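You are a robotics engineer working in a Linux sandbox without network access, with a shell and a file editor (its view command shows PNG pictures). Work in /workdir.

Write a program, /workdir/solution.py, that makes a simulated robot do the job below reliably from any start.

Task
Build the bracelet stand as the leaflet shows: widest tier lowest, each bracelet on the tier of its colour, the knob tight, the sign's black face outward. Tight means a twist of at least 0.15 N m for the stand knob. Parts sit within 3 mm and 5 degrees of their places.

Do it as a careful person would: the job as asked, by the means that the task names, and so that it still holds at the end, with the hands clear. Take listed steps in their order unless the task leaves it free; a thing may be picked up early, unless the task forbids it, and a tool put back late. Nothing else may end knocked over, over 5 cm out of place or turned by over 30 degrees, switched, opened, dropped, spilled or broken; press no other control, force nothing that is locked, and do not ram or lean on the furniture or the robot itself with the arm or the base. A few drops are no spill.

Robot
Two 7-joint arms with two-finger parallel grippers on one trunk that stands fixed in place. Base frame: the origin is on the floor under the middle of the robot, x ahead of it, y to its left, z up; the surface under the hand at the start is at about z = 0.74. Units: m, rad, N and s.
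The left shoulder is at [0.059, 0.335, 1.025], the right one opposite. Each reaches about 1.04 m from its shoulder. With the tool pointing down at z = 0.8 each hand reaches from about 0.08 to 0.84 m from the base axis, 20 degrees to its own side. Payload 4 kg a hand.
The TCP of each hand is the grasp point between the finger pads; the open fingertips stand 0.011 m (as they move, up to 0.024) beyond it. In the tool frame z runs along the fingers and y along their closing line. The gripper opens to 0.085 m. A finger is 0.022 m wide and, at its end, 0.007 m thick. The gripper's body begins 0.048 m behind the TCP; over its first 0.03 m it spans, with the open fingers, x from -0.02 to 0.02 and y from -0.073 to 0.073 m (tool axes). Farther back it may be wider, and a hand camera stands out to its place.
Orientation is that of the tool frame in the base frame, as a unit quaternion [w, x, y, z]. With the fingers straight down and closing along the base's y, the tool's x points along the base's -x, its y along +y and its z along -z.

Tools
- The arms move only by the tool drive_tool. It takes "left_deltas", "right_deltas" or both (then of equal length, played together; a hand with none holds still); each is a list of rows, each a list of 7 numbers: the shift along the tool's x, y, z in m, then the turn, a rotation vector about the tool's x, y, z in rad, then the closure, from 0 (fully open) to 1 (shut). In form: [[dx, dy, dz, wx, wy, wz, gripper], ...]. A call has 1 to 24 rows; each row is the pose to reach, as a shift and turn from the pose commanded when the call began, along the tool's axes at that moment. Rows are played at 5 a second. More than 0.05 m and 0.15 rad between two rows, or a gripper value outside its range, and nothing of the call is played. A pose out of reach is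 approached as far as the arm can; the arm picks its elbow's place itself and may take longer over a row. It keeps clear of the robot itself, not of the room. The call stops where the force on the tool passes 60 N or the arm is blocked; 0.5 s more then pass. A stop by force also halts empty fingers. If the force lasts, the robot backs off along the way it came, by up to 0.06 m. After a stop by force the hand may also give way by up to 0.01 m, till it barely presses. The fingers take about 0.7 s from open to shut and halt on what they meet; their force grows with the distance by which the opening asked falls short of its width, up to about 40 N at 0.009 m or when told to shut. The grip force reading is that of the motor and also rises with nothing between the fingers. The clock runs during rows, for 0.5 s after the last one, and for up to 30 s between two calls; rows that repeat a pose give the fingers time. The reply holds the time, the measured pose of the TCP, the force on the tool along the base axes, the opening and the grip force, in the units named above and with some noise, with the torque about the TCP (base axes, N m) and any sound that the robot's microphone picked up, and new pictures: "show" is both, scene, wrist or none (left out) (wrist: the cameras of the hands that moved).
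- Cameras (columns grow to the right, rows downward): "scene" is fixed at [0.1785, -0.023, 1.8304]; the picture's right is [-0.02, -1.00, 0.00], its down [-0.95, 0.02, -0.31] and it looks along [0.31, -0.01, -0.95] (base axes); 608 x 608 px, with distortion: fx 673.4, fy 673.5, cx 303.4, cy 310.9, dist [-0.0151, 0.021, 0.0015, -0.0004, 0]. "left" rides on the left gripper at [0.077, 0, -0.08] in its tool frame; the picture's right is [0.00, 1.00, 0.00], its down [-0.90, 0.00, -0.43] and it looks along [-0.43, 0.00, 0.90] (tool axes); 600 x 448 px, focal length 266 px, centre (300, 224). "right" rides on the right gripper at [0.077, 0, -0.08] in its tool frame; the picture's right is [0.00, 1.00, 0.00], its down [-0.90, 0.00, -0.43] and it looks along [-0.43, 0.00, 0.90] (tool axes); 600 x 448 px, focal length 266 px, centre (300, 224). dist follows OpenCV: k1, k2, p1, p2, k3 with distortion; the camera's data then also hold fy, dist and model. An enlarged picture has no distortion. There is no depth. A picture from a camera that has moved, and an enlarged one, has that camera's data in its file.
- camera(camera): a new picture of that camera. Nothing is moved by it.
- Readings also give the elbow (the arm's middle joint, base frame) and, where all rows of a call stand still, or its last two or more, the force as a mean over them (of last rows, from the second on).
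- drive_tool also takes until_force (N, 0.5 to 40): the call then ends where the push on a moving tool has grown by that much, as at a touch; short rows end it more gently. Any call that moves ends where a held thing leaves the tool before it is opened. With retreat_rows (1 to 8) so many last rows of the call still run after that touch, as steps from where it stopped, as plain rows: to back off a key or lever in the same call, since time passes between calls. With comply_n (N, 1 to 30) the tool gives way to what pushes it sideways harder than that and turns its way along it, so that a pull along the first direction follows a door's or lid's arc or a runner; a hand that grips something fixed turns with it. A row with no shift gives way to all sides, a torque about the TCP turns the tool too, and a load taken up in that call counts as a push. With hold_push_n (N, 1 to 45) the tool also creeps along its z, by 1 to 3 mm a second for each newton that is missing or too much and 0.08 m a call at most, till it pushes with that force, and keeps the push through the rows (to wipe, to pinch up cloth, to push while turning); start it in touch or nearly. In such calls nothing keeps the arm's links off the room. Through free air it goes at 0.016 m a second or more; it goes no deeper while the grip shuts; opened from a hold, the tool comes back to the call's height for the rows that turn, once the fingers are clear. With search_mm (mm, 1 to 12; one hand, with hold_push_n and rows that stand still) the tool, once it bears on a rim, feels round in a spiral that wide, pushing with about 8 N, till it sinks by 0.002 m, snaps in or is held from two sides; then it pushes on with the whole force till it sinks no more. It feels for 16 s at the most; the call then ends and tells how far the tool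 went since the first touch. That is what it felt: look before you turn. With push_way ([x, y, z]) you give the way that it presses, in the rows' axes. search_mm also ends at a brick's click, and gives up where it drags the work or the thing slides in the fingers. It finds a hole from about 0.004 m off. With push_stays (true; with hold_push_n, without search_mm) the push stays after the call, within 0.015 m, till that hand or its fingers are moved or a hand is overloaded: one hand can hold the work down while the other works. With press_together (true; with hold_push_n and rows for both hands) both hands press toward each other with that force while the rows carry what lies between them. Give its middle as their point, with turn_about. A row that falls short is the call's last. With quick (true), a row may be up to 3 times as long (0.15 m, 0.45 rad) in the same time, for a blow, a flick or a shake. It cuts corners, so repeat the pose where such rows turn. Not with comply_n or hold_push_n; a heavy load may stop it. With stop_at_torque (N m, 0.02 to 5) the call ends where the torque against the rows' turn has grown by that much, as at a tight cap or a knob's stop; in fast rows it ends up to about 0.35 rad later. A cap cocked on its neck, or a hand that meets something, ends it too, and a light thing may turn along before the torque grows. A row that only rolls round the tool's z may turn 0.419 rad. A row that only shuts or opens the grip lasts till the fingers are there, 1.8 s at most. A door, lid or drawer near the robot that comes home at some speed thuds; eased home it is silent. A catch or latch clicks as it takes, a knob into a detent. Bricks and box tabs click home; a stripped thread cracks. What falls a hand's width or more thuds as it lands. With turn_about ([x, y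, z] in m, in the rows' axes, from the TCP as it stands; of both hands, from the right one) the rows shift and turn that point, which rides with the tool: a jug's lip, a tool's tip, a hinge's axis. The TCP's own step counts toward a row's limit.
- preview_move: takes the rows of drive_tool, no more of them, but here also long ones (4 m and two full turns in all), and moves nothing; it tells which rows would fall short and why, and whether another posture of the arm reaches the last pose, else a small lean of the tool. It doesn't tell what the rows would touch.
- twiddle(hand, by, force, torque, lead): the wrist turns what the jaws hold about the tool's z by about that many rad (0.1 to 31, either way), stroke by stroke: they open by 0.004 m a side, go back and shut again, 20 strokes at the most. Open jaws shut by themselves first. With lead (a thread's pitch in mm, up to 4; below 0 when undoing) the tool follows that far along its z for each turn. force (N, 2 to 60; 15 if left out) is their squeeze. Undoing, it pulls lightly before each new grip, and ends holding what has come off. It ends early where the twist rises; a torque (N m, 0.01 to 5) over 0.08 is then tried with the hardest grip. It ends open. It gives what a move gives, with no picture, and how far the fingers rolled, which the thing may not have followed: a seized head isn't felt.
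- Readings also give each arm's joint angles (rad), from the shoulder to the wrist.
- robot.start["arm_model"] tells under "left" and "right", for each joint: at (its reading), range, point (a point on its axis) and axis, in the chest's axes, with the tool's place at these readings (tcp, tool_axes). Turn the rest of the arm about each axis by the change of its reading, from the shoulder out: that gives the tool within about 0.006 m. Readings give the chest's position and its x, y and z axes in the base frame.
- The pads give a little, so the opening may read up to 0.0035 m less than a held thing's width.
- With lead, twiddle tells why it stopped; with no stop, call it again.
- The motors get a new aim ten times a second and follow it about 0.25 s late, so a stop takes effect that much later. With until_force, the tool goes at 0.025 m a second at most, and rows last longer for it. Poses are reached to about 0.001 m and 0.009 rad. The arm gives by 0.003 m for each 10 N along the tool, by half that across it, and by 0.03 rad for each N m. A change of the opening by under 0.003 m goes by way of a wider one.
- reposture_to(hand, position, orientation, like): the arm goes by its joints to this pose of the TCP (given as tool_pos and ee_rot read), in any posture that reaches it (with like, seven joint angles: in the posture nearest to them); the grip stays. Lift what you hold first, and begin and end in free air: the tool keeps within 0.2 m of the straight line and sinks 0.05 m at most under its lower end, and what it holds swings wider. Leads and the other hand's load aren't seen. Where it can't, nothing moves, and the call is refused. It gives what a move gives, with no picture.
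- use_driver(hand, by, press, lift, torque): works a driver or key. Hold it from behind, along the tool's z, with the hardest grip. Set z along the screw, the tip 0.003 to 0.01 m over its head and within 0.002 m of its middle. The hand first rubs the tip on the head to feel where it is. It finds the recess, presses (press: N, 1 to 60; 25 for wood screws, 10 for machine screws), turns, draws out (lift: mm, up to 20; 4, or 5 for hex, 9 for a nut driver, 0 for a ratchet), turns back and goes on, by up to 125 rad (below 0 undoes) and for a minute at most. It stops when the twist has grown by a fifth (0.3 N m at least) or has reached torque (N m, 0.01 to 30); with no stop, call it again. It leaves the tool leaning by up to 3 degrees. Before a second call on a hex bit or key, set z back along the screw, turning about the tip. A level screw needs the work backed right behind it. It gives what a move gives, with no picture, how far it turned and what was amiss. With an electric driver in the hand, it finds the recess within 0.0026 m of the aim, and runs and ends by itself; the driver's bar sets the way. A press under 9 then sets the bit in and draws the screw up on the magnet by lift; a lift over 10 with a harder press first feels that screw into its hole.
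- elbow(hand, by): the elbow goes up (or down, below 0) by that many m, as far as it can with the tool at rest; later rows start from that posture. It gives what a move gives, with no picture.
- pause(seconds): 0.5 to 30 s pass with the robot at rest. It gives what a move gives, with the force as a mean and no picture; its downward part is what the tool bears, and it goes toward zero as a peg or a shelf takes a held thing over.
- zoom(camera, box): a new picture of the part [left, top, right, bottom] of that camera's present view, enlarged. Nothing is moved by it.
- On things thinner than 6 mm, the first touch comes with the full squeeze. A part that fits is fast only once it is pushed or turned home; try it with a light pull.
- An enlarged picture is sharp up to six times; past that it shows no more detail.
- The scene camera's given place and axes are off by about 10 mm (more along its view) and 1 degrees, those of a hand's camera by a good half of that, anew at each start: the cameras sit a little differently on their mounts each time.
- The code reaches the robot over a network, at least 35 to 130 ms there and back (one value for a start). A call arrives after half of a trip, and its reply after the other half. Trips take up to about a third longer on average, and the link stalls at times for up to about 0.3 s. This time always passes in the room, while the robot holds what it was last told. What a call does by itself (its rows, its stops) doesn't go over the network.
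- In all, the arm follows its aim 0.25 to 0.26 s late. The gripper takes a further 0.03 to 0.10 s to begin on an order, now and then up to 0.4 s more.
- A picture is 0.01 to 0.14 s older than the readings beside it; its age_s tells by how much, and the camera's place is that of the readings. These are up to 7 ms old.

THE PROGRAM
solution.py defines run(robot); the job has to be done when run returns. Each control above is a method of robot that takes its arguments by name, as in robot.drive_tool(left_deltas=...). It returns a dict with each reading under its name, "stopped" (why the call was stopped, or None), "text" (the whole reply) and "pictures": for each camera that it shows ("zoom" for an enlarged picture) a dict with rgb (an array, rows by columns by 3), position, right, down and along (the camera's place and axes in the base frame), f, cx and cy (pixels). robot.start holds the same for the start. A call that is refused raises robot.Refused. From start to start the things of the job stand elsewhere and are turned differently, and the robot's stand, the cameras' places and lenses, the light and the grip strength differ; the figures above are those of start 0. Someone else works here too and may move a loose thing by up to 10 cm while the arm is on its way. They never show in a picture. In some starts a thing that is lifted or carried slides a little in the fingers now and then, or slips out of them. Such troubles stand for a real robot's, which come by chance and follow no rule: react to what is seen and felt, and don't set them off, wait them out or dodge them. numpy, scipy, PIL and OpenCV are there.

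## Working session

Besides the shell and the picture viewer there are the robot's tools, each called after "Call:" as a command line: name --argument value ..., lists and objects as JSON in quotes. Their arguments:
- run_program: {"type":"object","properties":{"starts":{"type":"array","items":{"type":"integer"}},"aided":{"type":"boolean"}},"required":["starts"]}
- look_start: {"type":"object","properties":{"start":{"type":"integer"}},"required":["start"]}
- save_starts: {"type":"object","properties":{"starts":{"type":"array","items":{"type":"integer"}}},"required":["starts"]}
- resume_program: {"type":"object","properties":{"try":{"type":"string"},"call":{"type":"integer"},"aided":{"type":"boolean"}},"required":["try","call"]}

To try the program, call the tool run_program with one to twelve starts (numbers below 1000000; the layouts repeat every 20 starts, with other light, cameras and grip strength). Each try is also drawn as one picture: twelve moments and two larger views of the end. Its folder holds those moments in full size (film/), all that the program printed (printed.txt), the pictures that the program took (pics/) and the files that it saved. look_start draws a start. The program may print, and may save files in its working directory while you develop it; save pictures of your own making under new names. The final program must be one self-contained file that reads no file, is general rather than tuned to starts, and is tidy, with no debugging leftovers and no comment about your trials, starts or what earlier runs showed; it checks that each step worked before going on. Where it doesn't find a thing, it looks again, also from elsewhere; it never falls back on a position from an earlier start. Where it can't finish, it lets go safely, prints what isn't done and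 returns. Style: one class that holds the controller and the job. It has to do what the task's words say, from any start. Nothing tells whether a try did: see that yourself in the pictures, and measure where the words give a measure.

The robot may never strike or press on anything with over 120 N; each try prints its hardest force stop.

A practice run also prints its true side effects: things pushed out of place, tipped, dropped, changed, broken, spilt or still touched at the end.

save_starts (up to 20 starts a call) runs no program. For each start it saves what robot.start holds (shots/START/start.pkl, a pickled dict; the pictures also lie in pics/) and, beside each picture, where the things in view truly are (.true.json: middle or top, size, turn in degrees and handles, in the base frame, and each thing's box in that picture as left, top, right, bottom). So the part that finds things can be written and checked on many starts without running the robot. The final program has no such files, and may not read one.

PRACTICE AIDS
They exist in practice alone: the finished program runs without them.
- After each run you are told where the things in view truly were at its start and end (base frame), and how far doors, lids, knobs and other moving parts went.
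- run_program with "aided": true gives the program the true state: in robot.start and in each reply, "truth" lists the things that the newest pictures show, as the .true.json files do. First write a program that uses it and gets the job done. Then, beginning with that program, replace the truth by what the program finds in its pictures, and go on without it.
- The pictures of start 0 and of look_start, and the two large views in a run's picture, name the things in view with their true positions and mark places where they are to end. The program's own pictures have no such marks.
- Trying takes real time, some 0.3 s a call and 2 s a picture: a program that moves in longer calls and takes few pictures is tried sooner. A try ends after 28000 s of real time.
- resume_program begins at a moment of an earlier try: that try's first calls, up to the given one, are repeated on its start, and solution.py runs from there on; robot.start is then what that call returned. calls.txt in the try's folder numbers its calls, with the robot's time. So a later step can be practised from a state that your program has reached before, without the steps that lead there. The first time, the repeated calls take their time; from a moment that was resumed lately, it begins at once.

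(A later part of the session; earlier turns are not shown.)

```bash
cd /workdir && sed -n 520,560p src/60_job.py && cat src/10_geometry.py src/20_shapes.py src/30_parts.py
```

```text
        except RuntimeError:
            self.failures[hand] += 1
            raise
        finally:
            if self.held:
                self.put_back(hand)
            self.park(hand)

    def retried(self, name, step, *arguments):
        for _ in range(ATTEMPTS):
            try:
                for hand in HANDS:
                    self.park(hand)
                return step(*arguments)
            except RuntimeError as trouble:
                print(f"{name}: {trouble}")
        raise RuntimeError(f"gave up on the {name}")

    def prepare(self):
        self.calibrate_scene([tier for hand in HANDS for tier in self.retried(f"{hand} camera", self.calibrate, hand)])

    def build(self):
        try:
            self.prepare()
            for part in self.steps:
                self.retried(part.name, self.mount_part, part)
            print("The stand is built.")
        except RuntimeError as trouble:
            print(f"Stopped: {trouble}. Not done:", ", ".join(part.name for part in self.steps if not part.mounted))


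def run(robot):
    StandBuilder(robot).build()
"""Builds the bracelet stand: five tiers with their bracelets, top disc, knob and sign.

Parts are found in the scene camera's picture, measured with the hand cameras by fitting
their edges, and moved along paths planned on a height map of the table. Lengths are in
metres and poses are 4 x 4 matrices in the base frame, unless a name or comment says mm.
"""
from types import SimpleNamespace as Record

import cv2
import numpy as np
from scipy.ndimage import gaussian_filter1d, grey_closing, uniform_filter1d
from scipy.optimize import least_squares
from scipy.spatial.transform import Rotation

MM = 0.001
DEG = np.pi / 180
UP = np.array([0.0, 0.0, 1.0])
HANDS = ("left", "right")


# ---------------------------------------------------------------- poses

def turn(vector):
    return Rotation.from_rotvec(vector).as_matrix()


def turn_vector(rotation):
    return Rotation.from_matrix(rotation).as_rotvec()


def pose(position=(0, 0, 0), rotation=np.eye(3)):
    matrix = np.eye(4)
    matrix[:3, :3], matrix[:3, 3] = rotation, position
    return matrix


def upright(position, yaw):
    return pose(position, turn(UP * yaw))


def inverse(frame):
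    return np.linalg.inv(frame)


def place(frame, points):
    return np.asarray(points) @ frame[:3, :3].T + frame[:3, 3]


def shifted(frame, shift):
    return pose(frame[:3, 3] + shift, frame[:3, :3])


def nudged(frame, step):
    """The frame after a shift and a turn along its own axes."""
    return frame @ pose(step[:3], turn(step[3:]))


def difference(first, second):
    """The shift and turn from the first frame to the second, along the first's axes."""
    between = inverse(first) @ second
    return np.r_[between[:3, 3], turn_vector(between[:3, :3])]


def apart(first, second):
    return np.linalg.norm(first[:3, 3] - second[:3, 3])


def yaw_of(frame):
    return np.arctan2(frame[1, 0] - frame[0, 1], frame[0, 0] + frame[1, 1])


def lean_of(frame):
    return np.arccos(np.clip(frame[2, 2], -1, 1))


def wrapped(angle, period=2 * np.pi):
    return (angle + period / 2) % period - period / 2


def ramp(value, low, high):
    """Rises from 0 at low to 1 at high."""
    return np.clip((value - low) / (high - low), 0, 1)


POINTING_DOWN = np.diag([-1.0, 1.0, -1.0])


def attitude(yaw, tilt=0.0):
    """A tool pointing down, tilted about its closing line away from its camera, then yawed."""
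    return turn(UP * yaw) @ turn([0, -tilt, 0]) @ POINTING_DOWN


def tool_yaw(tool):
    return yaw_of(tool[:3, :3] @ POINTING_DOWN)


# ---------------------------------------------------------------- shapes (given in mm)

def ring(inner, outer, bottom, top, material=None):
    return Record(low=np.array([-outer, -outer, bottom]) * MM, high=np.array([outer, outer, top]) * MM,
                  radii=(inner * MM if inner else -1.0, outer * MM), material=material)


def box(xs, ys, zs, material=None):
    low, high = np.sort(np.array([xs, ys, zs], float) * MM).T
    return Record(low=low, high=high, radii=None, material=material)


def inside(solids, points, grown=0.0):
    result = np.zeros(points.shape[:-1], bool)
    radius = np.hypot(points[..., 0], points[..., 1])
    for solid in solids:
        within = ((points > solid.low - grown) & (points < solid.high + grown)).all(-1)
        if solid.radii:
            within &= (radius > solid.radii[0] - grown) & (radius < solid.radii[1] + grown)
        result |= within
    return result


def skin(solid, spacing):
    """Points that cover a solid's surface."""
    axes = [np.linspace(a, b, int(np.ceil((b - a) / spacing)) + 1) for a, b in zip(solid.low, solid.high)]
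    points = np.stack(np.meshgrid(*axes), -1).reshape(-1, 3)
    return points[inside([solid], points, 0.2 * MM) & ~inside([solid], points, -spacing)]


def cloud(solids, spacing):
    return np.vstack([skin(solid, spacing) for solid in solids])


def coloured_dots(solids):
    """Surface points, each with the index of its material."""
    materials = list(dict.fromkeys(solid.material for solid in solids))
    skins = [skin(solid, 1.4 * MM) for solid in solids]
    labels = [np.full(len(points), materials.index(solid.material)) for solid, points in zip(solids, skins)]
    return Record(points=np.vstack(skins), labels=np.concatenate(labels), materials=materials)


def masked(dots, points):
    """The dots, with points of no particular look that may cover them."""
    return Record(points=np.vstack([dots.points, points]), materials=dots.materials,
                  labels=np.r_[dots.labels, np.full(len(points), len(dots.materials))])


def edge(points, tangents, contrast, outline, weight):
    """Points along an edge, running anticlockwise round the face whose rim it is.

    contrast is the way the picture's channels change outward across it (none: any way).
    An outline edge counts only where it is part of the silhouette.
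    """
    count = len(points)
    return Record(points=points * MM, tangents=tangents, contrast=np.tile(contrast, (count, 1)),
                  outline=np.full(count, outline), weight=np.full(count, float(weight)))


# Channels: logarithms of red, green and blue, and the texture that marks braided cord.
ANY = np.zeros(4)
BRIGHTER = np.array([0.4, 0.4, 0.4, 0.0])
SMOOTHER = np.array([0.0, 0.0, 0.0, -1.0])


def colour_step(inner, outer):
    step = np.log(outer) - np.log(inner)
    step -= step.mean()
    return np.r_[step / np.linalg.norm(step), 0] / min(np.linalg.norm(step) * 1.5, 1)


def circle(radius, height, contrast=ANY, outline=False, weight=1):
    angle = np.linspace(0, 2 * np.pi, int(np.clip(radius * 4, 32, 140)), endpoint=False)
    cos, sin = np.cos(angle), np.sin(angle)
    return edge(np.c_[radius * cos, radius * sin, height + 0 * cos], np.c_[-sin, cos, 0 * cos],
                contrast, outline, weight)


def line(start, end, contrast=ANY, outline=False, weight=1):
    start, end = np.array(start, float), np.array(end, float)
    length = np.linalg.norm(end - start)
    along = np.linspace(0.12, 0.88, int(np.clip(length / 1.5, 10, 40)))
    return edge(start + np.outer(along, end - start), np.tile((end - start) / length, (len(along), 1)),
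                contrast, outline, weight)


def polygon(corners, *kind, **named):
    return [line(corners[i - 1], corners[i], *kind, **named) for i in range(len(corners))]


def rectangle(xs, ys, z, *kind, **named):
    corners = [(xs[0], ys[0], z), (xs[1], ys[0], z), (xs[1], ys[1], z), (xs[0], ys[1], z)]
    return polygon(corners, *kind, **named)


def joined(edges):
    return Record(**{key: np.concatenate([getattr(e, key) for e in edges]) for key in vars(edges[0])})


# ---------------------------------------------------------------- the parts
# A part's frame has its origin under its axis, z up and x toward the back of the stand.

TIER_COLOURS = ("purple", "teal", "yellow", "pink", "white")      # widest first
BASE_TOP, TIER_PITCH, FELT, DISC_HEIGHT = 24.0, 33.0, 9.2, 18.0   # mm
STUD_TOP, SLOT_X, SLOT_DEPTH, PEG = 62.0, -83.0, 12.0, (-8, 8)    # mm
LABEL_WIDTH = 22 * MM
# Colours as multiples of the table's.
SHADES = {"purple": (0.56, 0.42, 0.9), "teal": (0.3, 0.74, 0.82), "yellow": (1.2, 1.08, 0.4),
          "pink": (1.25, 0.68, 1.0), "white": (1.2, 1.24, 1.3), "wood": (1.2, 1.08, 0.84),
          "brass": (0.95, 0.76, 0.28), "table": (1.0, 1.0, 1.0)}


def make_part(name, kind, solids, edges, seat=(0, 0, 0), repeats=1, dots=None, **sizes):
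    """seat: its place on the base. repeats: how many turns about its axis fit that place.
    dots: what it looks like, if not like its solids. sizes: its width between the fingers, the lowest
    height of their tips (floor), and how far over its seat it first meets the stand (entry).
    """
    return Record(name=name, kind=kind, solids=solids, edges=joined(edges), seat=pose(np.array(seat) * MM),
                  repeats=repeats, cloud=cloud(solids, 3 * MM),
                  dots=dots or coloured_dots(solids), pose=None, mounted=False,
                  **{key: value * MM for key, value in sizes.items()})


def make_base():
    xs, ys, slot = (-100, 62), (-62, 62), ((SLOT_X - 3, SLOT_X + 3), (-35.6, 35.6))
    solids = [box(xs, ys, (0, BASE_TOP), "walnut"), box(PEG, PEG, (BASE_TOP, 33.5), "walnut"),
              box(*slot, (BASE_TOP - 1, BASE_TOP + 0.1), "slot")]
    edges = (rectangle(xs, ys, BASE_TOP - 0.2, BRIGHTER, outline=True) + rectangle(xs, ys, BASE_TOP - 0.2, weight=0.3)
             + rectangle(*slot, BASE_TOP, BRIGHTER) + rectangle(PEG, PEG, 33.4, weight=0.5))
    return make_part("base", "base", solids, edges)


def make_tier(level):
    colour, felt, hub = TIER_COLOURS[level], 51.8 - 2.95 * level, 24.3 - 1.6 * level
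    to_wood = colour_step(SHADES[colour], SHADES["wood"])
    solids = [ring(0, felt + 1.5, 0, FELT - 0.2, "wood"), ring(0, felt, 4, FELT, colour),
              ring(0, hub, 4, TIER_PITCH, "wood")]
    edges = [circle(felt, FELT, to_wood), circle(hub, FELT, -to_wood), circle(hub - 0.5, 32.6, weight=0.5)]
    if colour == TIER_COLOURS[-1]:
        solids.append(ring(0, 4, 30, STUD_TOP))
        edges.append(circle(3, STUD_TOP, weight=0.5))
    else:
        solids.append(ring(0, 10, 30, 42.4, "wood"))
    return make_part(f"{colour} tier", "tier", solids, edges, (0, 0, BASE_TOP + level * TIER_PITCH), 4,
                     width=2 * hub, floor=FELT + 3, entry=9.5)


def make_bracelet(level):
    colour, middle = TIER_COLOURS[level], 36.2 - 1.6 * level
    inner, outer, cord = middle - 4.6, middle + 4.5, f"{colour} cord"
    solids = [ring(inner, outer, 3, 16.5, cord), box((middle, outer + 8), (-6, 6), (4, 15), cord)]
    edges = [circle(radius, height, contrast, outline=True) for height in (4, 15.5)
             for radius, contrast in ((outer, SMOOTHER), (inner, -SMOOTHER))]
    over_hub = (STUD_TOP if colour == TIER_COLOURS[-1] else 42.4) - FELT
    return make_part(f"{colour} bracelet", "bracelet", solids, edges, (0, 0, BASE_TOP + level * TIER_PITCH + FELT),
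                     dots=coloured_dots(solids[:1]), width=2 * outer, floor=3, entry=over_hub)


def make_disc():
    solids = [ring(0, 40, 0, 6, "walnut"), ring(0, 17, 0, DISC_HEIGHT, "walnut")]
    edges = [circle(40, 6, BRIGHTER, outline=True), circle(40, 0, BRIGHTER, outline=True, weight=0.5),
             circle(17, DISC_HEIGHT, weight=0.5), circle(4.5, DISC_HEIGHT, BRIGHTER, weight=2)]
    return make_part("top disc", "disc", solids, edges, (0, 0, BASE_TOP + 5 * TIER_PITCH), 24,
                     width=34, floor=8, entry=STUD_TOP - TIER_PITCH)


def make_knob():
    to_table = colour_step(SHADES["brass"], SHADES["table"])
    solids = [ring(0, 9.5, 0, 7, "brass"), ring(0, 13.75, 6, 17.8, "brass"), ring(0, 9, 17, 20, "brass")]
    edges = [circle(radius, height, to_table, outline=True) for radius, height in ((13.75, 6), (13.75, 17.8), (9.5, 0))]
    return make_part("knob", "knob", solids, edges, (0, 0, BASE_TOP + 5 * TIER_PITCH + DISC_HEIGHT), 24,
                     width=27.5, floor=5, entry=STUD_TOP - TIER_PITCH - DISC_HEIGHT)


def sign_solids(foot):
    return [box((-2.3, 2.5), (-35, 35), (foot, foot + 52), "wood"),
            box((-2.6, -2.0), (-34.5, 34.5), (foot, foot + 51.5), "black")]


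def make_sign():
    face = polygon([(-2.5, 34.6, 0), (-2.5, -34.6, 0), (-2.5, -34.6, 51.6), (-2.5, 34.6, 51.6)], BRIGHTER)
    edges = face + rectangle((-2.3, 2.3), (-34.8, 34.8), 51.7)
    return make_part("sign", "sign", sign_solids(0), edges, (SLOT_X, 0, BASE_TOP - SLOT_DEPTH), width=5, entry=SLOT_DEPTH)


SIGN_IN_HOLDER = pose((0, 0, 4 * MM))


def make_holder():
    solids = [box((-16, 16), (-48, 48), (0, 14), "wood")]
    return make_part("sign holder", "holder", solids, rectangle((-15.8, 15.8), (-47.8, 47.8), 13.7),
                     dots=coloured_dots(solids + sign_solids(4)))


def make_leaflet():
    """The sheet leans back from the middle of its lower edge."""
    solids = [box((z / 2 - 4, z / 2 + 8), (-216, 216), (z, z + 12)) for z in range(0, 265, 12)]
    y, z = np.mgrid[-210:210:1.2, 0:265:0.9].reshape(2, -1)
    dots = Record(points=np.c_[z / 2, y, z] * MM, labels=np.zeros(len(y), int), materials=["paper"])
    return make_part("leaflet", "leaflet", solids, [line((0, 210, 0), (0, -210, 0))], dots=dots)


# ---------------------------------------------------------------- the hand (tool frame)

FULL_OPENING = 0.0855
CAMERA_PLACE, CAMERA_AXIS = np.array([0.077, 0, -0.08]), np.array([-0.431, 0, 0.902])


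def fingertip(opening):
    """How far the fingertips stand beyond the TCP; their links swing forward as they shut."""
    return np.sqrt(0.0572 ** 2 - (opening / 2 - 0.005) ** 2) - 0.0322


def finger_solids(opening):
    half, tip = opening / 2 / MM, fingertip(opening) / MM
    solids = [box((-20, 20), (-63 - 0.3 * half, 63 + 0.3 * half), (-98, -47))]
    for side in (-1, 1):
        solids += [box((-11, 11), (side * half, side * (half + 7.5)), (tip - 38, tip)),
                   box((-11, 11), (side * half, side * (half + 13)), (tip - 38, tip - 7)),
                   box((-18, 18), (side * (half - 8), side * (half + 33)), (tip - 60, tip - 36)),
                   box((-14, 14), (side * half, side * min(half + 50, 76)), (tip - 72, tip - 52))]
    return solids


# The palm, wrist, camera with its stalk, vision module and connector.
PALM_CLOUD = cloud([ring(0, 38, -260, -97), ring(0, 60, -360, -260), box((64, 99), (-14, 14), (-111, -78)),
                    box((35, 70), (-6, 6), (-122, -98)), box((0, 79), (-46, 46), (-166, -134)),
                    box((-56, -30), (-18, 18), (-118, -79))], 9 * MM)


def hand_cloud(opening):
    return np.vstack([PALM_CLOUD, cloud(finger_solids(opening), 8 * MM)])
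```

```bash
cd /workdir && cat src/40_vision.py
```

```text
# ---------------------------------------------------------------- pictures

def picture_frame(picture):
    """The camera's pose as the picture gives it."""
    axes = np.array([picture["right"], picture["down"], picture["along"]]).T
    return pose(picture["position"], Rotation.from_matrix(axes).as_matrix())


def make_view(picture, camera, covers=()):
    """covers: (solids, pose) of the things known to stand in this view."""
    return Record(rgb=np.asarray(picture["rgb"], np.float32) + 1, camera=camera, covers=list(covers), channels={},
                  focal=np.array([picture["f"], picture.get("fy", picture["f"])]),
                  centre=np.array([picture["cx"], picture["cy"]]) - 0.5, dist=picture.get("dist"))


def changed(record, **fields):
    return Record(**{**vars(record), **fields})


def project(view, points):
    """Pixel columns and rows; points behind the camera land far outside the picture."""
    local = (points - view.camera[:3, 3]) @ view.camera[:3, :3]
    flat = np.clip(local[..., :2] / np.maximum(local[..., 2:], 1e-4), -3, 3)
    if view.dist is not None:
        k1, k2, p1, p2, k3 = view.dist
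        x, y = flat[..., 0], flat[..., 1]
        r2 = np.minimum(x * x + y * y, 1)
        gain = 1 + r2 * (k1 + r2 * (k2 + r2 * k3))
        flat = np.stack([x * gain + 2 * p1 * x * y + p2 * (r2 + 2 * x * x),
                         y * gain + 2 * p2 * x * y + p1 * (r2 + 2 * y * y)], -1)
    return flat * view.focal + view.centre


def sample(image, pixels):
    return cv2.remap(image, np.float32(pixels), None, cv2.INTER_LINEAR, borderMode=cv2.BORDER_REPLICATE)


def in_picture(view, pixels, border=2):
    return ((pixels > border) & (pixels < np.array(view.rgb.shape[1::-1]) - 1 - border)).all(-1)


def pixels_per_metre(view, point):
    return view.focal[0] / max((point - view.camera[:3, 3]) @ view.camera[:3, 2], 0.03)


def table_colour(view, table_z):
    """The median of the greyish pixels on the work area, or of the whole picture if that is out of sight."""
    spots = np.mgrid[0.25:0.75:0.005, -0.42:0.4:0.005, table_z:table_z + 1].reshape(3, -1).T
    pixels = project(view, spots)
    column, row = pixels[in_picture(view, pixels)].astype(int).T
    colours = view.rgb[row, column]
    colours = colours[(colours.min(1) > 0.72 * colours.max(1)) & (colours.max(1) > 0.5 * np.median(view.rgb))]
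    return np.median(colours if len(colours) > 200 else view.rgb.reshape(-1, 3), 0)


def covered_pixels(view, covers):
    """Marks the pixels that show these things."""
    mask = np.zeros(view.rgb.shape[:2], np.uint8)
    for solids, frame in covers:
        for solid in solids:
            hollow = solid.radii and solid.radii[0] > 0
            size = max(solid.high - solid.low)
            pixels = project(view, place(frame, skin(solid, size / 14))).astype(np.int32)
            if hollow:
                for pixel in pixels.tolist():
                    cv2.circle(mask, pixel, int(size / 20 * pixels_per_metre(view, frame[:3, 3])), 1, -1)
            else:
                cv2.fillConvexPoly(mask, cv2.convexHull(pixels), 1)
    return mask


def texture(logs, scale):
    """Fine contrast in the direction that has least, so that lone edges don't count; scale is in pixels a millimetre."""
    fine = cv2.GaussianBlur(logs, (0, 0), max(0.3 * scale, 0.6))
    across, down = (cv2.Sobel(fine, -1, *order) * max(scale, 2) / 8 for order in ((1, 0), (0, 1)))
    a, b, c = (cv2.GaussianBlur(product, (0, 0), max(0.8 * scale, 1.1))
               for product in (across * across, across * down, down * down))
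    return np.sqrt(np.maximum((a + c) / 2 - np.hypot((a - c) / 2, b), 0))


# ---------------------------------------------------------------- finding a part

CELL = 2 * MM


def top_view(view, centre, reach, table_z):
    """The picture laid on the level plane through centre: what its cells look like, and which are in sight."""
    steps = np.arange(-round(reach / CELL), round(reach / CELL) + 1) * CELL
    points = centre + np.stack([*np.meshgrid(steps, steps, indexing="ij"), np.zeros((len(steps),) * 2)], -1)
    pixels = project(view, points)
    scale = pixels_per_metre(view, centre)
    rgb = view.rgb / np.float32(table_colour(view, table_z))
    rough = texture(np.log(rgb.mean(-1) + 0.08), scale * MM)
    colours, rough = (sample(cv2.GaussianBlur(image, (0, 0), 0.35 * CELL * scale), pixels) for image in (rgb, rough))
    top = Record(view=view, points=points, pixels=pixels, seen=np.float32(in_picture(view, pixels)))
    hide(top, view.covers)
    top.maps = material_maps(colours, rough, top.seen > 0)
    return top


def hide(top, covers):
    top.seen *= sample(covered_pixels(top.view, covers), top.pixels) == 0


def material_maps(rgb, rough, seen):
    """For each material, how much each cell looks like it (0 to 1)."""
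    hue, saturation, value = cv2.split(cv2.cvtColor(rgb, cv2.COLOR_RGB2HSV))
    grey = ramp(saturation, 0.2, 0.12)
    plain = np.where(seen & (saturation < 0.14) & (value > 0.45), value, 1.0)
    lit = value / (cv2.medianBlur(np.uint8(np.clip(plain, 0, 2) * 127), 71) / np.float32(127))

    def tint(middle, width, least):
        off = 180 - np.abs(np.abs(hue - middle) - 180)
        return ramp(off, width + 6, width) * ramp(saturation, least - 0.08, least + 0.04)

    dark = ramp(lit, 0.9, 0.76) * ramp(lit, 0.12, 0.2) * ramp(saturation, 0.62, 0.52)
    maps = {"purple": tint(258, 22, 0.25), "teal": tint(189, 14, 0.3), "yellow": tint(50, 9, 0.46),
            "pink": tint(326, 20, 0.22), "white": grey * ramp(lit, 1.04, 1.14), "brass": tint(43, 12, 0.48),
            "wood": tint(38, 16, 0.15) * ramp(saturation, 0.56, 0.46) * ramp(lit, 0.55, 0.7),
            "walnut": dark * np.maximum(tint(15, 20, 0.1), 0.6 * ramp(saturation, 0.3, 0.2)),
            "black": ramp(lit, 0.6, 0.45), "paper": grey * ramp(value, 1.08, 1.2),
            "clutter": np.maximum(ramp(saturation, 0.4, 0.5), ramp(value, 0.4, 0.3)),
            "slot": ramp(value / cv2.blur(value, (11, 11)), 0.9, 0.72)}
    maps.update({f"{colour} cord": maps[colour] for colour in TIER_COLOURS})
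    maps["white cord"] = grey * ramp(rough, 0.02, 0.06) * ramp(lit, 0.45, 0.6)
    return {name: np.float32(values) for name, values in maps.items()}


def stencil(top, dots, frame):
    """The cells that each material of a part covers in a top view, and a band of cells round them."""
    eye, level = top.view.camera[:3, 3], top.points[0, 0, 2]
    points = place(frame, dots.points)
    flat = eye[:2] + (points[:, :2] - eye[:2]) * (eye[2] - level) / (eye[2] - points[:, 2:]) - frame[:2, 3]
    half = int(np.abs(flat).max() / CELL) + 6
    order = np.argsort(points[:, 2])
    row, column = (np.round(flat[order] / CELL).astype(int) + half).T
    image = np.full((2 * half + 1,) * 2, -1)
    image[row, column] = dots.labels[order]
    regions = {name: image == i for i, name in enumerate(dots.materials) if name and (image == i).sum() > 25}
    body = np.uint8(image >= 0)
    return regions, cv2.dilate(body, np.ones((9, 9))) > cv2.dilate(body, np.ones((3, 3)))


def match_shape(top, dots, frames, reach, nearness=0.0):
    """The best match of a shape slid by up to reach from any of these poses: (score from 0 to 1, pose)."""
    distance = np.linalg.norm(top.points[..., :2] - frames[0][:2, 3], axis=-1)
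    rows, columns = np.nonzero(distance <= reach)
    best = (0.0, frames[0])
    if not len(rows):
        return best
    first, last = np.array([rows.min(), columns.min()]), np.array([rows.max(), columns.max()]) + 1
    window = np.s_[first[0]:last[0], first[1]:last[1]]

    def total(image, kernel):
        end = last + len(kernel) - 1
        padded = np.pad(image * top.seen, len(kernel) // 2)[first[0]:end[0], first[1]:end[1]]
        return cv2.matchTemplate(padded, np.float32(kernel), cv2.TM_CCORR)

    for frame in frames:
        regions, around = stencil(top, dots, frame)
        main, *others = sorted(regions, key=lambda name: -regions[name].sum())
        body = regions[main] / regions[main].sum()
        score = total(top.maps[main], body - around / around.sum()) / np.maximum(total(np.float32(1), body), 0.6)
        for name in others:
            score *= 0.3 + 0.7 * ramp(total(top.maps[name], regions[name] / regions[name].sum()), 0, 0.6)
        score *= (distance[window] <= reach) / (1 + nearness * distance[window])
        cell = np.unravel_index(np.argmax(score), score.shape)
        if score[cell] > best[0]:
            best = (float(score[cell]), pose(np.r_[top.points[window][cell][:2], frame[2, 3]], frame[:3, :3]))
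    return best


def turned(frame, degrees):
    return [frame @ upright((0, 0, 0), angle * DEG) for angle in degrees]


def find(top, part, expected, reach, nearness=0.0):
    """Where a part stands within reach of the expected pose: (score, pose). A round one keeps its turn."""
    coarse, fine = {"base": (range(0, 360, 30), range(-186, 180, 6)), "holder": (range(0, 180, 30), range(0, 360, 6)),
                    "leaflet": ((-12, 0, 12), range(-10, 11, 2))}.get(part.kind, ((0,), (0,)))
    rough = match_shape(top, part.dots, turned(expected, coarse), reach, nearness)[1]
    return match_shape(top, part.dots, turned(rough, fine), 0.06 if len(fine) > 1 else 0.025)


# ---------------------------------------------------------------- measuring a part

def channels(view, point):
    """The channels in which edges are sought, for things as far away as point."""
    scale = round(pixels_per_metre(view, point) * MM * 2) / 2
    if scale not in view.channels:
        logs = np.log(view.rgb + 12)
        rough = ramp(texture(logs.mean(-1), scale), 0.02, 0.08)
        view.channels[scale] = np.dstack([cv2.GaussianBlur(logs, (0, 0), 0.7), np.float32(rough)])
    return view.channels[scale]


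def visible(view, solids, points, frame, outline=False, grown=-0.45 * MM):
    """Which points of a part can be seen; outline points also need the part not to lie behind them."""
    ray = place(inverse(frame), view.camera[:3, 3]) - points
    length = np.linalg.norm(ray, axis=1, keepdims=True)

    def along(steps):
        return points[:, None] + (ray / length)[:, None] * steps[..., None]

    steps = np.geomspace(0.7 * MM, 0.09, 45)[None]
    clear = ~inside(solids, along(steps), grown).any(1) & ~(outline & inside(solids, along(-steps), grown).any(1))
    far = place(frame, along(length * np.linspace(0.015, 0.9, 80)))
    for cover, cover_frame in view.covers:
        clear &= ~inside(cover, place(inverse(cover_frame), far), 1.5 * MM).any(1)
    return clear & in_picture(view, project(view, place(frame, points)), 4)


def match_edges(view, part, frame, shown, reach):
    """Pairs the shown edge points with the strongest fitting edge within reach of each."""
    edges, scale = part.edges, pixels_per_metre(view, frame[:3, 3])
    span = max(round(reach * scale), 2)
    offsets = np.arange(-span - 0.5, span + 0.6, 0.5)
    pixels = project(view, place(frame, edges.points))
    tangent = project(view, place(frame, edges.points + edges.tangents * 0.1 * MM)) - pixels
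    normal = tangent[:, ::-1] * [-1, 1] / np.maximum(np.linalg.norm(tangent, axis=1, keepdims=True), 1e-9)
    spots = pixels[:, None] + normal[:, None] * offsets[None, :, None]
    image, stride = channels(view, frame[:3, 3]), max(scale * MM, 1) if part.kind == "bracelet" else 1
    step = sample(image, spots + stride * normal[:, None]) - sample(image, spots - stride * normal[:, None])
    contrast = np.where(edges.contrast.any(1)[:, None], np.einsum("nkc,nc->nk", step, edges.contrast),
                        np.linalg.norm(step[..., :3], axis=-1))
    inner = contrast[:, 1:-1]
    peaks = inner * (inner >= contrast[:, :-2]) * (inner >= contrast[:, 2:])
    best = np.argmax(np.minimum(peaks, 0.4) * (1 - 0.5 * np.abs(offsets[1:-1]) / span), 1)
    rows = np.arange(len(best))
    before, peak, after = (contrast[rows, best + k] for k in range(3))
    offset = offsets[best + 1] + 0.25 * np.clip((before - after) / np.minimum(before - 2 * peak + after, -1e-6), -2, 2)
    used = shown & (peaks[rows, best] > (0.2 if part.kind == "bracelet" else 0.04))
    return Record(points=edges.points[used], pixels=(pixels + normal * offset[:, None])[used], normal=normal[used],
                  weight=(edges.weight * ramp(peak, 0.02, 0.12))[used], scale=scale)


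def fit(view, part, start, freedom, reach, pivot=None):
    """The pose at which a part's edges best meet the picture's: (pose, share of edges met).

    freedom: how far it may be from start, along and about the axes of pivot (or its own).
    reach: how far the first search for edges goes.
    """
    tolerance = (1.8 if part.kind == "bracelet" else 0.35) * MM
    pivot = start if pivot is None else pivot
    local, freedom, step = inverse(pivot) @ start, np.maximum(freedom, 1e-6), np.zeros(6)

    def errors(trial):
        pixels = project(view, place(nudged(pivot, trial) @ local, match.points))
        return ((pixels - match.pixels) * match.normal).sum(1) / match.scale

    for span in np.geomspace(reach, 2 * tolerance, 4):
        frame = nudged(pivot, step) @ local
        shown = visible(view, part.solids, part.edges.points, frame, part.edges.outline)
        match = match_edges(view, part, frame, shown, span)
        if len(match.points) < 15:
            return start, 0.0
        spread = max(span / 2, tolerance)
        for _ in range(6):
            off = errors(step)
            slope = np.array([errors(step + d) - off for d in np.eye(6) * 1e-6]).T * 1e6
            weight = match.weight / (1 + (off / spread) ** 2) ** 2 / (4 * spread) ** 2
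            step -= np.linalg.solve((slope.T * weight) @ slope + np.diag(freedom ** -2.0),
                                    slope.T @ (weight * off) + step / freedom ** 2)
    met = np.abs(errors(step)) < tolerance + 0.5 / match.scale
    possible = max(part.edges.weight[shown].sum(), 0.15 * part.edges.weight.sum())
    return nudged(pivot, step) @ local, match.weight[met].sum() / possible


def label_turn(view, tier, frame):
    """How far a tier is turned from frame, by the four labels on its rim; None if none shows."""
    radius, angles = tier.solids[0].radii[1] + 0.5 * MM, np.arange(0, 360, 0.25) * DEG
    outward = np.c_[np.cos(angles), np.sin(angles), 0 * angles]
    rim = outward * radius + UP * np.linspace(2, 7, 11)[:, None, None] * MM
    strip = sample(np.log(view.rgb.mean(-1)), project(view, place(frame, rim)))
    ray = place(inverse(frame), view.camera[:3, 3]) - rim[0]
    facing = ramp((ray * outward).sum(1) / np.linalg.norm(ray, axis=1), 0.1, 0.35)
    facing *= visible(view, [], rim[0], frame)
    letter = int(5 * MM / radius / angles[1]) | 1
    ink = uniform_filter1d(grey_closing(strip, (1, letter), mode="wrap") - strip, 2, axis=0).max(0)
    ink = grey_closing(ink, letter, mode="wrap")
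    strongest = (ink * facing).max()
    evidence = (facing * (ramp(ink / max(strongest, 1e-6), 0.2, 0.5) - 0.5)).reshape(4, -1).sum(0)
    scores = uniform_filter1d(evidence, int(LABEL_WIDTH / radius / angles[1]) | 1, mode="wrap")
    if strongest < 0.15 or scores.max() < 0.12:
        return None
    return wrapped(angles[np.argmax(scores)], np.pi / 2)


def knot_turn(view, bracelet, frame):
    """How far a bracelet is turned from frame, by its knot; None if that doesn't show."""
    loop, knot = bracelet.solids
    angles = np.arange(0, 360, 2) * DEG
    radii, heights = np.mgrid[loop.high[0] + 3 * MM:knot.high[0]:2 * MM, 5 * MM:15 * MM:4 * MM].reshape(2, -1, 1)
    points = np.stack([radii * np.cos(angles), radii * np.sin(angles), heights + 0 * angles], -1)
    shown = visible(view, [loop], points.reshape(-1, 3), frame, True, 1.5 * MM).reshape(-1, len(angles))
    rough = sample(channels(view, frame[:3, 3]), project(view, place(frame, points)))[..., 3]
    scores = gaussian_filter1d((rough * shown).sum(0) / np.maximum(shown.sum(0), 2), 3, mode="wrap")
    return angles[np.argmax(scores)] if scores.max() > 0.3 else None


def adjust_camera(sightings, spots, loose, spread):
    """The correction of a camera's pose, and the spots, that best explain where its pictures show them.

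    sightings: (view, index of a spot, its pixel). loose: how far the spots may be off along the table
    and how far the table's height. spread: how far the camera may be off (m, rad). Also gives each error in pixels.
    """
    def unpack(values):
        return values[:6], spots + np.c_[values[7:].reshape(-1, 2), np.full(len(spots), values[6])]

    def errors(values):
        step, moved = unpack(values)
        return np.array([project(changed(view, camera=nudged(view.camera, step)), moved[index]) - pixel
                         for view, index, pixel in sightings])

    sizes = np.r_[np.repeat(spread, 3), loose[1], np.full(2 * len(spots), loose[0])]
    values = least_squares(lambda trial: np.r_[errors(trial).ravel() / 0.25, trial / sizes], 0 * sizes,
                           x_scale=sizes, loss="soft_l1").x
    return (*unpack(values), np.linalg.norm(errors(values), axis=1))
```

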